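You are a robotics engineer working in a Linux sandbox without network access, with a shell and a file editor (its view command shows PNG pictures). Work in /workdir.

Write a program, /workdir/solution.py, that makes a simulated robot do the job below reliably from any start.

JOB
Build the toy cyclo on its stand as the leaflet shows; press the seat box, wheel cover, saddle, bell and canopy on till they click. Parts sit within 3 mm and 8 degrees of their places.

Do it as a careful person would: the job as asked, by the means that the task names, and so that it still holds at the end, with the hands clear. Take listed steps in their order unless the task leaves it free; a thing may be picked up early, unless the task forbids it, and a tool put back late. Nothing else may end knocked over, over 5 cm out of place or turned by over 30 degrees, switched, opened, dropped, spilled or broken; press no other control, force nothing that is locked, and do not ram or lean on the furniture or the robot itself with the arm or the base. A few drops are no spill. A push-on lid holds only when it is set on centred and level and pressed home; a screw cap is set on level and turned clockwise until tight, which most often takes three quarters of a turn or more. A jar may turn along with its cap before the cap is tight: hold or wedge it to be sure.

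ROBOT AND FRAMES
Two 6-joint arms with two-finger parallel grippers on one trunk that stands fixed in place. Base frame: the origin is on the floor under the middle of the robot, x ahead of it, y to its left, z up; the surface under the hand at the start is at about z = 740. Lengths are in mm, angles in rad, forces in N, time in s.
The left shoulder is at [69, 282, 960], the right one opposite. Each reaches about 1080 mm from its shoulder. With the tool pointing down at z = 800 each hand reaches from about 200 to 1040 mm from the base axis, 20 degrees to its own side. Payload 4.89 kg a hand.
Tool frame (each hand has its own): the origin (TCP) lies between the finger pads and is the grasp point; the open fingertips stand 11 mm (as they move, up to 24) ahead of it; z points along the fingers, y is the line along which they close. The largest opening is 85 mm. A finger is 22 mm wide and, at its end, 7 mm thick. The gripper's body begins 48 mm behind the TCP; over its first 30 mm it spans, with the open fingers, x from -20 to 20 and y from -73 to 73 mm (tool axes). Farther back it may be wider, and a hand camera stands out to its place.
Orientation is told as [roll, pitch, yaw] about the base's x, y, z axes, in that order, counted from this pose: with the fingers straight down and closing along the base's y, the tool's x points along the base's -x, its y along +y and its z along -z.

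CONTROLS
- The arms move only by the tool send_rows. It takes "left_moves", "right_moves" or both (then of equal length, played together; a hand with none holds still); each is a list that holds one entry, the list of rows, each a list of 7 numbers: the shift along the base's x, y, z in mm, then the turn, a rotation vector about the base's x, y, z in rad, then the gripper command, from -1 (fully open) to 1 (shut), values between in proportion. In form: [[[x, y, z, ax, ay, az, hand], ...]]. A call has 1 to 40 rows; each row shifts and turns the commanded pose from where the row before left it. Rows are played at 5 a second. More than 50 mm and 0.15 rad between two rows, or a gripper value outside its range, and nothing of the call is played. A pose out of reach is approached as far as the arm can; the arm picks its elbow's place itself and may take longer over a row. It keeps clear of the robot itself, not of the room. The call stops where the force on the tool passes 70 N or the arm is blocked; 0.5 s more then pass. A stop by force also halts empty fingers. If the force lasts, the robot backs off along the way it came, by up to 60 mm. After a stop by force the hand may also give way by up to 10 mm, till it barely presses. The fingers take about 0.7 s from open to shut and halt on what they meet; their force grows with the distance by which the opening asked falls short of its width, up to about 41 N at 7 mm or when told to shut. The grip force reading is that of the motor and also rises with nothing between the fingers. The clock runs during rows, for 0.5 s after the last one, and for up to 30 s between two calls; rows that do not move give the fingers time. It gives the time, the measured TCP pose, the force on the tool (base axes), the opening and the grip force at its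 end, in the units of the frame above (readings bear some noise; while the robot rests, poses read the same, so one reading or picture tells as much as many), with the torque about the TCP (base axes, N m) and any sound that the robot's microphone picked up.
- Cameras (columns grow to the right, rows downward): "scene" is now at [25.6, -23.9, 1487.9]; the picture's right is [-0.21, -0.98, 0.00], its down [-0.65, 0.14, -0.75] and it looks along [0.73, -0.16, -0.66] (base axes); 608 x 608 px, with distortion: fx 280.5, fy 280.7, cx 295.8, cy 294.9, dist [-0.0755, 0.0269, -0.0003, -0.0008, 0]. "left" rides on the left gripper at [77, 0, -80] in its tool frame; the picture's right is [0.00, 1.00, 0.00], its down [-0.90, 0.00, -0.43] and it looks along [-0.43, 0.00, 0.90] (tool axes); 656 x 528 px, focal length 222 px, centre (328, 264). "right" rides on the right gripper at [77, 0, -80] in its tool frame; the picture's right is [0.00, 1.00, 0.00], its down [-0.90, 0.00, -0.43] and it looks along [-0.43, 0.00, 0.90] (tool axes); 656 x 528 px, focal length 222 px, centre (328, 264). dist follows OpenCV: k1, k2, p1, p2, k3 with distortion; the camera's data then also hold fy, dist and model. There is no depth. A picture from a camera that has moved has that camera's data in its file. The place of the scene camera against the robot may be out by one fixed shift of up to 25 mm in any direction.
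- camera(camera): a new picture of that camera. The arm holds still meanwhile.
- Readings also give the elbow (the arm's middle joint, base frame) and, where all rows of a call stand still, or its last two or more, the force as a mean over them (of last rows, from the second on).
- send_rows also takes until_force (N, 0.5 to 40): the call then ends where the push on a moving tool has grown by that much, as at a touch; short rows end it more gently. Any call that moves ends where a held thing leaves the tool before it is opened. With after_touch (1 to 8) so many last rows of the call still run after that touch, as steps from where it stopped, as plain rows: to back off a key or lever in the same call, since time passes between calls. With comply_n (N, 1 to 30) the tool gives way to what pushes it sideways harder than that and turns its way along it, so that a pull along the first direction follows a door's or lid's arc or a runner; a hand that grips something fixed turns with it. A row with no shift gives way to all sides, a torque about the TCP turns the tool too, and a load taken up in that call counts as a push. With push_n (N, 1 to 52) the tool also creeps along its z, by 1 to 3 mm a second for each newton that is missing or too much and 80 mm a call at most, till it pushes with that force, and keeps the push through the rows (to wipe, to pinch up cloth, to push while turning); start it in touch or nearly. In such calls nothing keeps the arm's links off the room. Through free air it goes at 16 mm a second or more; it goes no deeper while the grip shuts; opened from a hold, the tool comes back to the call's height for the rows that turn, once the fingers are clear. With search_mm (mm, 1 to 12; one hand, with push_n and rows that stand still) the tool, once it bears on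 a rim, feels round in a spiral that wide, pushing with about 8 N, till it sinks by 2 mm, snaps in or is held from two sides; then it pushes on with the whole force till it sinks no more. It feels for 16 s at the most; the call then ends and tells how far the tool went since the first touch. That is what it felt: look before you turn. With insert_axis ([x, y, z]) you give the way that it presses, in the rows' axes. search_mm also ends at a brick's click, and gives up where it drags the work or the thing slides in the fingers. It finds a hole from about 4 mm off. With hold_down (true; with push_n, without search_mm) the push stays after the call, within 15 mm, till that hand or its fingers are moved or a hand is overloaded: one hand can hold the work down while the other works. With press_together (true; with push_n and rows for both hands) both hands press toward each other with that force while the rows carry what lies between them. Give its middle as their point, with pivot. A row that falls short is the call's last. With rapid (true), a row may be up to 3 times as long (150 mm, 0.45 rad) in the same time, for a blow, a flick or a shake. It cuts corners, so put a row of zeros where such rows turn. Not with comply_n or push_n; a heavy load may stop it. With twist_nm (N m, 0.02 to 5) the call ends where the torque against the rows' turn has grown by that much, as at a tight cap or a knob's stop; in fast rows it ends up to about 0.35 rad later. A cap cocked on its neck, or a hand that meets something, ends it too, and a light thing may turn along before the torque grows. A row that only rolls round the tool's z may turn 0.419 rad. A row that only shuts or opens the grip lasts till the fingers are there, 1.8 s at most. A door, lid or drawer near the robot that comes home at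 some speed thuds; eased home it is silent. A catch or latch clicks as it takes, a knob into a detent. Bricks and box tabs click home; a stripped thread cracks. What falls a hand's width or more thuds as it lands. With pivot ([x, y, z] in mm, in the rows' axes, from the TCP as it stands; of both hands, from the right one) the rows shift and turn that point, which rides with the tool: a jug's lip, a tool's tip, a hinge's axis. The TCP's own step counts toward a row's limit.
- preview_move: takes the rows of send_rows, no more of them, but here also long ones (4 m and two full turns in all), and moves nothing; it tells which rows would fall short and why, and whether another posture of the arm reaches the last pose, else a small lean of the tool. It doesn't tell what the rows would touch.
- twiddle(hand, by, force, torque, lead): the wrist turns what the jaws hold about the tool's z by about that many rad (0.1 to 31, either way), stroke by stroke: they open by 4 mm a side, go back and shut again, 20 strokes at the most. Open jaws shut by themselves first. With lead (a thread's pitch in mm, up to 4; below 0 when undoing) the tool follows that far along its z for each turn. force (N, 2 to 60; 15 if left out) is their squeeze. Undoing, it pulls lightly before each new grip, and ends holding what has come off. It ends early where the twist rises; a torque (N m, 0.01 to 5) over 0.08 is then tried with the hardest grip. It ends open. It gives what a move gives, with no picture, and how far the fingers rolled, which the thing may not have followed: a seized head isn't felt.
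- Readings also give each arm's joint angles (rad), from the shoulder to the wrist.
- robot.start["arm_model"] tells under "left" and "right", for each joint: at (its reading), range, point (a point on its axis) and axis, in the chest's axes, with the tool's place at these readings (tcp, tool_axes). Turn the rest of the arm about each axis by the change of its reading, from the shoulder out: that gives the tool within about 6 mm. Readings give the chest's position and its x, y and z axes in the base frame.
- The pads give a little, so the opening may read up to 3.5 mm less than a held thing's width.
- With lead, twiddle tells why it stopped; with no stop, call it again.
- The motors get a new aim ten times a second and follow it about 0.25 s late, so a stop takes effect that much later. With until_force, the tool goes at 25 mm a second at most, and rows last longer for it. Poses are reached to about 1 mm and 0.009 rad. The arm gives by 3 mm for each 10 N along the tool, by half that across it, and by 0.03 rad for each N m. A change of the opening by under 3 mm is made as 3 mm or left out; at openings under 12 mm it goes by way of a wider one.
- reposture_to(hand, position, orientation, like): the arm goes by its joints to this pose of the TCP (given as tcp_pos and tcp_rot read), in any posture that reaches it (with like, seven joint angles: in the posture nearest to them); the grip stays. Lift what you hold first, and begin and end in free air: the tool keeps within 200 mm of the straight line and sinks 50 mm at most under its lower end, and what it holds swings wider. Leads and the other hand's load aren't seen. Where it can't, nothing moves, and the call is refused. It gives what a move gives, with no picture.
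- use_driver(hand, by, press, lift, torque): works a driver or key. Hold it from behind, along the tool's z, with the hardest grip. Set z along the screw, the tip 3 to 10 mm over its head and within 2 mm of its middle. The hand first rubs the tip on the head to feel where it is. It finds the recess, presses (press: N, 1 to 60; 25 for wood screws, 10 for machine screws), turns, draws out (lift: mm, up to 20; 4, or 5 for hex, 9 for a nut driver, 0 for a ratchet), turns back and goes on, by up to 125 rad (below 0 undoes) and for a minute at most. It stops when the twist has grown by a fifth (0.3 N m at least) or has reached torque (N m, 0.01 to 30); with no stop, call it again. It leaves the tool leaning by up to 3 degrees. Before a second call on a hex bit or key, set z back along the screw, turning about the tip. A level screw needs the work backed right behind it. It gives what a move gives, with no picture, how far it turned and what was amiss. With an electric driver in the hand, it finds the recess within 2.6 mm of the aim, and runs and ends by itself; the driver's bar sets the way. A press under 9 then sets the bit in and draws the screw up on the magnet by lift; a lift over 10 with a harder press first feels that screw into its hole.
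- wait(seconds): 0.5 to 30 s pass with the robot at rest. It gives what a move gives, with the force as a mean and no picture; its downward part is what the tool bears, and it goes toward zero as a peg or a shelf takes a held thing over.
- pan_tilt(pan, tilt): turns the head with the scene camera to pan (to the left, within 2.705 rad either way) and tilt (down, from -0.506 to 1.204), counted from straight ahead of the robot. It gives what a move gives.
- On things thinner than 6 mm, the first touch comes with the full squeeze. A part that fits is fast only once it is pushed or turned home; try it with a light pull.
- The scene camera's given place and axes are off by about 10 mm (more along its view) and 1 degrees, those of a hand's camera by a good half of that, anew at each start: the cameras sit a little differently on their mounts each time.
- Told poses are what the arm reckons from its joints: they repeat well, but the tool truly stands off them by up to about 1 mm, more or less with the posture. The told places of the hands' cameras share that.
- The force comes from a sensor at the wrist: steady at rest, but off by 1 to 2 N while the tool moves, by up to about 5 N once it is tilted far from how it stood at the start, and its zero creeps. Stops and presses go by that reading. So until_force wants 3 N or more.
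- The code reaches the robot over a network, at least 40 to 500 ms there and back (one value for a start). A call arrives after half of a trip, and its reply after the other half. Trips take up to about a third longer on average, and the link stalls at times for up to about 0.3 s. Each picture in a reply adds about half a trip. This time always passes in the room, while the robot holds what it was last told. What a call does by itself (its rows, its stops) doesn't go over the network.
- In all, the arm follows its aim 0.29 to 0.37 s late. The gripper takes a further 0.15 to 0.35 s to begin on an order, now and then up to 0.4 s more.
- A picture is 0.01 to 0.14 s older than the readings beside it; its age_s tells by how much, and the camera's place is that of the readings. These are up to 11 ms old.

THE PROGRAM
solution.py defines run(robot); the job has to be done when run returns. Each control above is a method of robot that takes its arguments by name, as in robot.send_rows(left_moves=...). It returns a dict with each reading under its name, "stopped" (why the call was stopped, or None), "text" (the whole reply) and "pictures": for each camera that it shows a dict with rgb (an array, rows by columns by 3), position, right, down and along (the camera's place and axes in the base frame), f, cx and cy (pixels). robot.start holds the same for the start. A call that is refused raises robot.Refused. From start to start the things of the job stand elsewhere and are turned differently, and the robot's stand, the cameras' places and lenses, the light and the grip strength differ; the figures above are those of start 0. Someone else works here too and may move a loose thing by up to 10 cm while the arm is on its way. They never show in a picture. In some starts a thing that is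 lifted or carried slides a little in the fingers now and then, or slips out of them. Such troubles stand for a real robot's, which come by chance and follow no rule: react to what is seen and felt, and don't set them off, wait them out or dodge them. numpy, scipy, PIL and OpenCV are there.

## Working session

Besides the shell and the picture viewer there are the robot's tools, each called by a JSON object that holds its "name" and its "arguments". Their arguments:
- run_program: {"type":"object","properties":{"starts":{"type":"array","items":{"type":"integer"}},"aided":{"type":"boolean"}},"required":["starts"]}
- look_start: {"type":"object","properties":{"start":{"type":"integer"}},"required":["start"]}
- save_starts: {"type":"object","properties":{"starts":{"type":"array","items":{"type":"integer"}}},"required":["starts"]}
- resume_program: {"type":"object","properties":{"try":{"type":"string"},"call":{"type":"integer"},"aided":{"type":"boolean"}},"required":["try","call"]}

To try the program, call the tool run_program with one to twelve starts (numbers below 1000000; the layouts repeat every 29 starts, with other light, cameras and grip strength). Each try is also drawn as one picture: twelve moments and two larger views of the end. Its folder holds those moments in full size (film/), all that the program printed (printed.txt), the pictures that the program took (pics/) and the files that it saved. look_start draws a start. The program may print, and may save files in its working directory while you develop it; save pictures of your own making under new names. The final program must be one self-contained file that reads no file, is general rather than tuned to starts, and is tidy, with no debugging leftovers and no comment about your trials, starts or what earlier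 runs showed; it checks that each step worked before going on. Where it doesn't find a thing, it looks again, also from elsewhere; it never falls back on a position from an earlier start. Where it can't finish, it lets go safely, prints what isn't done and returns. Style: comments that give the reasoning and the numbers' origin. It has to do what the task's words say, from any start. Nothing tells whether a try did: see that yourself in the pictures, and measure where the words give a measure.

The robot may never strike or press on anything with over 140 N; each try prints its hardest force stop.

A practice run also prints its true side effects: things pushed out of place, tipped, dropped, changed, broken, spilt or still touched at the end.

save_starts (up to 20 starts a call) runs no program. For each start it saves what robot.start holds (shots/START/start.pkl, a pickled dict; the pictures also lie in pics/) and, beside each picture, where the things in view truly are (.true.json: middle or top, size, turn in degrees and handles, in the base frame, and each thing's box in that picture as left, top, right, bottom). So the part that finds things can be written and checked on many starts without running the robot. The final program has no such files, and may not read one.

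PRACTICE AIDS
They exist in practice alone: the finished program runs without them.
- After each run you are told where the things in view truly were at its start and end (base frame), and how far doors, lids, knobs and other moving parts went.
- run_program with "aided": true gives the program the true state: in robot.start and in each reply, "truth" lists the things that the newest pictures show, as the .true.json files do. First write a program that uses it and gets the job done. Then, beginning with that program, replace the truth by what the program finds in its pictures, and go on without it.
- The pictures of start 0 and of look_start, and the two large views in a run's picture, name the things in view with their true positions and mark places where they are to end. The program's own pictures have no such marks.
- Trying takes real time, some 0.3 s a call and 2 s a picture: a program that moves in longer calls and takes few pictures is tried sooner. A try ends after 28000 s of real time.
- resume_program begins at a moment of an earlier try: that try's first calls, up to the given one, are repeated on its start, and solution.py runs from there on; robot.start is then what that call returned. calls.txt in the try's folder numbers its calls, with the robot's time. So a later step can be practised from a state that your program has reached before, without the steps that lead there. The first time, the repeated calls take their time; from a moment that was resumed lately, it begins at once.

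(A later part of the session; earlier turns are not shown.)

View /workdir/start0/pics/000_scene.png

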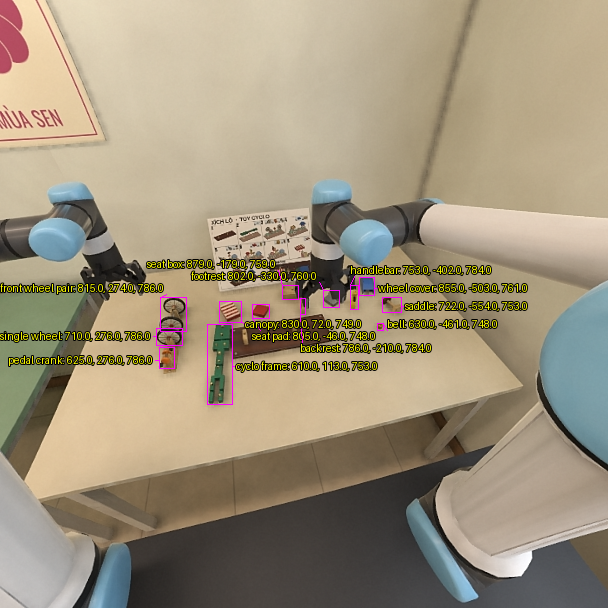

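```bash
cd /workdir && tail -n +151 runs/012_start34/printed.txt | cut -c1-200 | head -80; ls runs/012_start34/film; echo; cat runs/012_start32/printed.txt | cut -c1-200 | tail -60; cat runs/014_start34/printed.txt | cut -c1-200
```

```text
    down False [0.03 0.14 2.2 ] [-0.4 -0.4  2.8]
    sits [-0.91  0.26  0.46] [-0.46 -0.15 -0.01] 0.57 61.0
    touch True [-0.42  0.21  0.63]
   HEARD 400 snap
    push 8 -1.1 [-1.4 -0.5  8.2] True
[401] backrest: right final=True w=53.8 open 74/74 tilt 0/0 cost 0.5/0.6 cam [-1.  0.  0.] at [ 658. -209.] (0.2s)
   [412] grip change [-0.15 -0.35 -0.21] [0.02 0.14 0.11] shift [ 0.52 -0.51  0.83] sup 0.75/136
   [415] grip change [0.02 0.11 0.03] [0.03 0.25 0.01] shift [ 0.4  -0.69  1.02] sup 0.71/135
    down False [ 0.32  0.03 -0.39] [-0.1 -0.3 -0.4]
    sits [-0.91  0.45 -1.21] [ 0.36  0.49 -0.75] 0.62 84.0
[420] canopy: left final=True w=53.8 open 68/74 tilt 0/0 cost 0.7/0.9 cam [-1.  0.  0.] at [695.  25.] (2.2s)
   [432] grip change [ 0.25 -0.03 -0.24] [ 0.17  0.3  -0.3 ] shift [ 0.5  -0.64  0.31] sup 0.93/464
   [435] grip change [0.36 0.57 0.39] [ 0.05 -0.01  0.02] shift [ 0.89 -0.47  0.81] sup 0.93/464
   [437] grip change [-0.25 -0.08 -0.02] [ 0.02  0.11 -0.01] shift [ 0.77 -0.76  0.98] sup 0.92/476
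    down False [-0.21  0.37  0.82] [-0.6 -1.3  0.6]
    sits [-0.34 -0.73 -1.94] [ 0.45 -0.72  1.31] 0.07 489.0
    touch True [ 0.06 -0.53  2.18]
    push 8 -0.5 [-0.5 -1.1  7.3] False
   HEARD 448 snap
    push 12 -1.6 [-2.  -1.6 11.7] True
    frame
    sits [ 0.01  0.94 -1.74] [ 0.56 -0.45 -0.12] 0.63 70.0
    front wheel pair
    sits [-1.43  0.53 -1.31] [ 2.29 -0.17 -0.79] 0.71 111.0
    pedal crank
    sits [ 1.6   0.57 -0.66] [ 0.41 -0.    0.5 ] 0.66 47.0
    single wheel
    sits [ 0.06 -1.84  0.24] [-1.02 -0.11 -1.15] 0.39 4.0
    seat box
    sits [-0.23  0.56 -0.92] [ 0.5  -0.06 -0.  ] 0.52 42.0
    wheel cover
    sits [-0.06  0.71 -0.56] [0.63 0.13 0.21] 0.85 99.0
    footrest
    sits [-0.56  1.05 -1.24] [ 0.34 -0.1   0.09] 0.68 31.0
    saddle
    sits [-0.02  0.02 -0.73] [-0.05  0.07  0.36] 0.76 48.0
    seat pad
    sits [ 0.84  0.03 -0.83] [-0.2   0.08 -0.59] 0.91 30.0
    handlebar
    sits [-0.42  0.45 -1.13] [-0.01  0.44  0.36] 0.74 77.0
    bell
    sits [-0.11  0.52 -0.63] [-0.31  0.38 -0.01] 0.57 43.0
    backrest
    sits [-0.9   1.28 -0.32] [ 1.56 -2.53 -0.31] 0.71 18.0
    canopy
    sits [-5.49 -0.08 -1.9 ] [ 0.08 -4.47  0.04] 0.92 486.0
    frame
    sits [ 0.08 -0.23 -1.02] [ 0.96 -0.63  0.18] 0.56 65.0
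    front wheel pair
    sits [-1.14 -0.61 -0.63] [-2.02 -0.31  0.48] 0.57 108.0
    pedal crank
    sits [ 0.54 -0.    0.26] [ 0.91 -0.48 -0.62] 0.42 47.0
    single wheel
    sits [1.19 1.47 0.34] [0.58 0.23 1.04] 0.34 6.0
    seat box
    sits [-0.18 -0.37 -0.57] [ 0.2  -0.35  0.32] 0.3 43.0
    wheel cover
    sits [0.06 0.06 0.04] [ 0.29  0.13 -0.1 ] 0.74 104.0
    footrest
    sits [-0.52  0.09 -0.76] [ 0.51 -0.7  -0.4 ] 0.83 20.0
    saddle
    sits [ 0.11 -0.31  0.04] [-0.08  0.53 -0.03] 0.53 51.0
    seat pad
    sits [ 0.92  2.06 -0.23] [ 0.51  0.35 -1.55] 0.48 24.0
    handlebar
    sits [-0.02 -0.18 -1.13] [0.12 0.26 0.17] 0.58 94.0
    bell
    sits [-0.53  2.34 -1.72] [-0.35  0.23  0.12] 0.39 33.0
    backrest
    sits [-0.34  0.3  -0.07] [ 0.16 -3.49  0.45] 0.72 25.0
    canopy
    sits [-5.48  0.14 -1.79] [ 0.41 -4.25 -0.08] 0.88 447.0
calls 456 sim 1052s real 936s
00_0s.png
01_62s.png
02_87s.png
03_132s.png
04_185s.png
05_262s.png
06_333s.png
07_456s.png
08_629s.png
09_822s.png
10_913s.png
11_1052s.png

   [82] grip change [0.8 0.2 5.1] [ 0.29  2.12 -0.13] shift [ 0.03 -0.14  0.21] sup 0.17/112
    down False [ 0.43 -0.24  0.38] [-0.2 -0.7 -0.4]
    sits [-0.2   0.74 -0.44] [ 1.51 -1.38  1.5 ] 0.56 111.0
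[87] single wheel: left final=True w=9.3 open 29/29 tilt 15/0 cost 0.9/1.1 cam [-1.  0.  0.] at [659. 376.] (3.9s)
   [99] grip change [-0.6  -0.14  0.33] [ 0.44 -0.04  0.03] shift [-0.48 -0.18 -0.14] sup 0.54/65
   [99] grip change [-0.73 -0.12  0.47] [ 0.44 -0.01  0.03] shift [-0.48 -0.18 -0.13] sup 0.52/68
   [99] grip change [-3.97  0.49 11.27] [ 0.41 -0.08  0.08] shift [-0.48 -0.18 -0.14] sup 0.27/101
   [102] grip change [-0.73  0.04 -0.08] [ 0.03 -0.02  0.04] shift [-0.13  0.27 -0.07] sup 0.43/44
   [102] grip change [-0.75  0.05  0.  ] [ 0.09 -0.02  0.04] shift [-0.13  0.27 -0.08] sup 0.45/40
   [102] grip change [ 2.16  0.58 13.13] [-0.12  0.07 -0.19] shift [-0.13  0.26 -0.08] sup 0.23/46
   [104] grip change [ 0.69 -0.2  -0.7 ] [ 1.17 -0.39  1.13] shift [-0.54  0.23  0.13] sup 0.30/95
   [104] grip change [ 0.25 -0.18 -0.2 ] [ 1.1  -0.37  1.23] shift [-0.54  0.25  0.13] sup 0.28/95
   [104] grip change [ 1.96 -0.06 12.84] [-0.26  0.06 -0.15] shift [-0.53  0.23  0.12] sup 0.15/37
   [106] grip change [-2.71  0.75 -0.63] [ 0.7  -0.18  0.15] shift [-0.03  0.37 -0.22] sup 0.34/66
   [106] grip change [-6.17  0.62  5.19] [ 1.28 -0.51  0.59] shift [-0.03  0.37 -0.22] sup 0.26/98
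   [106] grip change [ 4.32  0.24 11.3 ] [ 1.14 -0.14  0.71] shift [-0.03  0.36 -0.21] sup 0.22/87
    down False [0.69 0.17 0.46] [-0.3 -1.1  0.3]
    sits [-1.28  0.49  0.53] [-0.62  0.05 -1.76] 0.45 66.0
[111] seat box: right final=True w=53.6 open 74/59 tilt 0/0 cost 0.5/1.7 cam [-1.  0.  0.] at [ 737. -226.] (3.3s)
   STOP 123 stopped in row 13 (right hand): the held thing left the tool; the commanded pose is now the measured one
seat box: stopped in row 13 (right hand): the held thing left the tool; the commanded pose is now the measured one
   find seat box (7) area 0.98 edges 0.55/236 [ 719.8 -160.2  774.4] [-166.7   -0.6   67.9]
[131] seat box: right final=False w=53.6 open 74/74 tilt 40/26 cost 2.7/1.5 cam [ 0.8  0.  -0.6] at [ 720. -160.] (9.0s)
   [142] grip change [0.73 1.28 0.03] [ 0.17 -0.26 -0.24] shift [ 0.27 -0.07  0.65] sup 0.98/78
[146] seat box: left final=True w=53.6 open 74/59 tilt 56/60 cost 4.3/5.4 cam [-0.5  0.  -0.9] at [ 792. -113.] (1.3s)
seat box: not where it was: seat box
   find seat box (1) area 0.96 edges 0.52/255 [ 766.3 -139.5  740. ] [-0. -0. 46.]
[158] seat box: right final=True w=67.6 open 85/82 tilt 0/0 cost 0.5/0.9 cam [ 0. -1.  0.] at [ 766. -139.] (3.0s)
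seat box: not where it was: footrest
   find footrest (1) area 0.66 edges 0.38/193 [ 894.1 -228.1  740. ] [  0.  -0. -55.]
   find footrest (7) area 0.67 edges 0.38/193 [ 894.1 -228.1  740. ] [  0.   -0.  -54.9]
   find footrest (1) area 0.52 edges 0.81/254 [ 893.7 -227.8  739.9] [  0.   -0.  -54.7]
[189] seat box: right final=True w=67.6 open 85/82 tilt 0/0 cost 0.5/0.9 cam [ 0. -1.  0.] at [ 766. -140.] (2.4s)
seat box: not where it was: footrest
   find footrest (1) area 0.68 edges 0.38/193 [ 894.1 -228.2  740. ] [  0.   -0.  -54.9]
   find footrest (7) area 0.68 edges 0.38/193 [ 894.1 -228.2  740. ] [  0.   -0.  -54.9]
   find footrest (1) area 0.54 edges 0.84/253 [ 893.8 -227.9  739.8] [ -0.   -0.  -54.9]
[221] seat box: right final=True w=67.6 open 85/82 tilt 0/0 cost 0.5/0.9 cam [ 0. -1.  0.] at [ 766. -139.] (3.3s)
seat box: not where it was: footrest
   find footrest (1) area 0.68 edges 0.39/193 [ 894.1 -228.1  740. ] [  0.  -0. -55.]
   find footrest (7) area 0.68 edges 0.39/193 [ 894.1 -228.1  740. ] [  0.   -0.  -54.9]
   find footrest (1) area 0.55 edges 0.81/253 [ 893.8 -227.9  739.9] [  0.   -0.  -54.7]
[253] seat box: right final=True w=67.6 open 85/82 tilt 0/0 cost 0.5/0.9 cam [ 0. -1.  0.] at [ 766. -139.] (3.0s)
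seat box: not where it was: footrest
   find footrest (1) area 0.69 edges 0.38/193 [ 894.3 -228.   740. ] [  0.   -0.  -54.9]
   find footrest (7) area 0.69 edges 0.38/193 [ 894.2 -228.   740. ] [  0.   -0.  -54.9]
   find footrest (1) area 0.54 edges 0.81/252 [ 893.7 -227.6  739.8] [ -0.   -0.  -54.7]
[285] seat box: right final=True w=67.6 open 85/82 tilt 0/0 cost 0.5/0.9 cam [ 0. -1.  0.] at [ 766. -139.] (3.8s)
seat box: not where it was: footrest
Traceback (most recent call last):
  File "solution.py", line 1641, in run
    try: _run(_spy)
         ~~~~^^^^^^
  File "solution.py", line 1575, in run
    Job(robot).build()
    ~~~~~~~~~~~~~~~~^^
  File "solution.py", line 1558, in build
    raise Trouble(f"gave up on the {name}")
<run_path>.Trouble: gave up on the seat box
calls 289 sim 642s real 495s
[420] canopy: left final=True w=53.8 open 68/74 tilt 0/0 cost 0.7/0.9 cam [-1.  0.  0.] at [695.  25.] (1.5s)
   [432] grip change [-0.1   0.03  0.02] [-0.18  0.28  0.25] shift [ 0.91 -0.83  0.51] sup 0.93/464
   [435] grip change [0.11 0.06 0.03] [ 0.03  0.1  -0.01] shift [ 0.79 -0.99  0.88] sup 0.93/463
[ 0.41 -0.11  0.58] [-0.2 -0.3  2.7]
8 [ 0.65 -0.31  0.38] [-0.4 -0.4  8.2] False
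12 [ 0.75 -0.56  0.12] [-1.2 -0.3 12.2] False
   HEARD 440 snap
16 [ 0.57 -0.36 -0.56] [-2.1  0.8 14.4] True
unload [ 0.57 -0.26 -0.56] [-0.7 -0.1  6.8]
   truth canopy [571.0, 86.0, 918.0] 0 [908.0, 927.0]
   truth backrest [571.0, 55.0, 873.0] 0 [828.0, 917.0]
lean 1.2 [ 0.04 -0.48 -0.35] [ 0.66 -0.19 -0.22] [ 1.4 -3.1  2.9]
   truth canopy [571.0, 86.0, 918.0] 1 [908.0, 928.0]
   truth backrest [571.0, 55.0, 873.0] 1 [828.0, 917.0]
   truth canopy [570.0, 88.0, 918.0] 1 [908.0, 927.0]
   truth backrest [570.0, 56.0, 873.0] 1 [828.0, 917.0]
   truth canopy [570.0, 88.0, 918.0] 1 [908.0, 927.0]
   truth backrest [570.0, 56.0, 873.0] 1 [828.0, 917.0]
54.1
   truth canopy [570.0, 88.0, 918.0] 1 [908.0, 927.0]
   truth backrest [570.0, 56.0, 873.0] 1 [828.0, 917.0]
   truth canopy [570.0, 88.0, 917.0] 1 [907.0, 927.0]
   truth backrest [570.0, 56.0, 873.0] 1 [828.0, 917.0]
calls 454 sim 1022s real 59s
```

View /workdir/runs/012_start34/film.png

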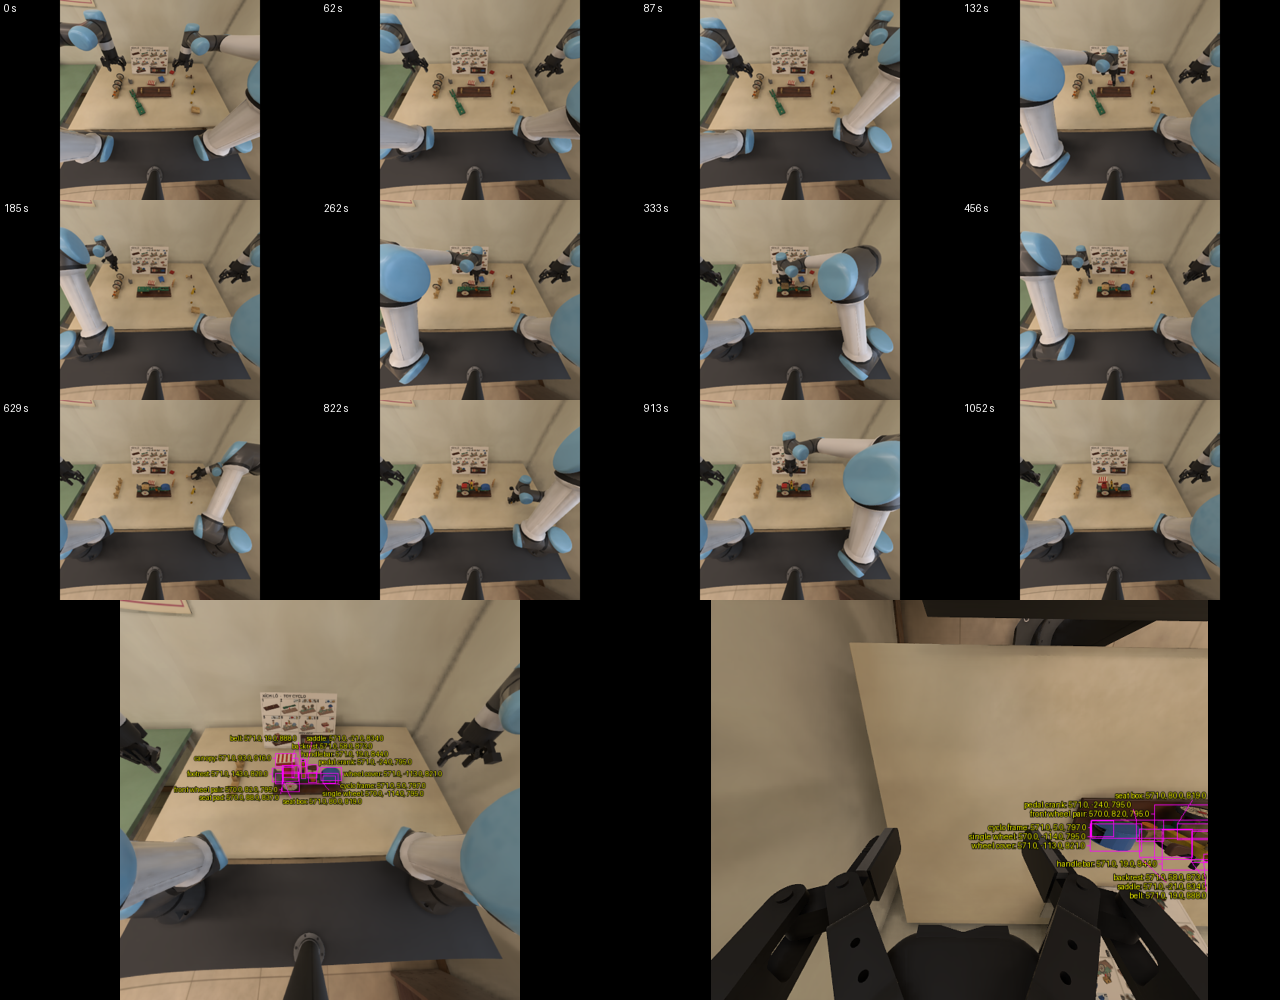

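```bash
cd /workdir && ls v | head -50; cat lv.py | head -30; ls runs/00[4-7]*/ | head -60
```

```text
a.png
b.png
l1.png
l2.png
l3.png
m0.png
m1.png
m2.png
s1.png
s2.png
s3.png
s4.png
import pickle,numpy as np,cv2
TL=np.array([1002,193.5,1002]);TR=np.array([960.3,-223.9,1000]);BL=np.array([850.5,207,743.3])
u=TR-TL; v=BL-TL
def rect(k,a0,a1,b0,b1,S=7):
    c=pickle.load(open(f'runs/005_start2/b{k}.pkl','rb'))['pictures']['right']
    A,B=np.meshgrid(np.linspace(a0,a1,int((a1-a0)*420*S)),np.linspace(b0,b1,int((b1-b0)*300*S)))
    X=TL+A[...,None]*u+B[...,None]*v-c['position']
    z=X@c['along']; mx=c['cx']+c['f']*(X@c['right'])/z; my=c['cy']+c['f']*(X@c['down'])/z
    im=cv2.remap(c['rgb'][:,:,::-1],mx.astype('f4'),my.astype('f4'),cv2.INTER_CUBIC)
    return np.clip(im.astype('f4')*1.5,0,255).astype('u1')
cs=[0.14,0.38,0.62,0.86]
r1=[rect(3-i,cs[i]-0.125,cs[i]+0.125,0.08,0.38) for i in range(4)]
r2=[rect(4+i,cs[i]-0.125,cs[i]+0.125,0.36,0.66) for i in range(4)]
def hs(l): w=min(i.shape[1] for i in l); return np.hstack([i[:,:w] for i in l])
def vs(l): w=min(i.shape[1] for i in l); return np.vstack([i[:,:w] for i in l])
cv2.imwrite('v/l1.png',vs([hs(r1[:2]),hs(r1[2:])]))
cv2.imwrite('v/l2.png',vs([hs(r2[:2]),hs(r2[2:])]))
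cv2.imwrite('v/l3.png',vs([rect(10,0.02,0.5,0.64,0.98,6),rect(9,0.5,0.98,0.64,0.98,6)]))
runs/004_start2/:
a0.pkl
a1.pkl
a2.pkl
calls.txt
film
film.png
pics
printed.txt
solution.py

runs/005_start2/:
b0.pkl
b1.pkl
b10.pkl
b11.pkl
b2.pkl
b3.pkl
b4.pkl
b5.pkl
b6.pkl
b7.pkl
b8.pkl
b9.pkl
calls.txt
film
film.png
pics
printed.txt
solution.py

runs/006_start2/:
backrest_0.pkl
backrest_1.pkl
backrest_2.pkl
backrest_3.pkl
backrest_4.pkl
bell_0.pkl
bell_1.pkl
bell_2.pkl
bell_3.pkl
bell_5.pkl
calls.txt
canopy_0.pkl
canopy_1.pkl
canopy_2.pkl
canopy_3.pkl
canopy_4.pkl
film
film.png
footrest_0.pkl
footrest_1.pkl
footrest_2.pkl
footrest_3.pkl
footrest_4.pkl
frame0_0.pkl
frame0_1.pkl
frame0_2.pkl
frame0_3.pkl
frame0_5.pkl
```

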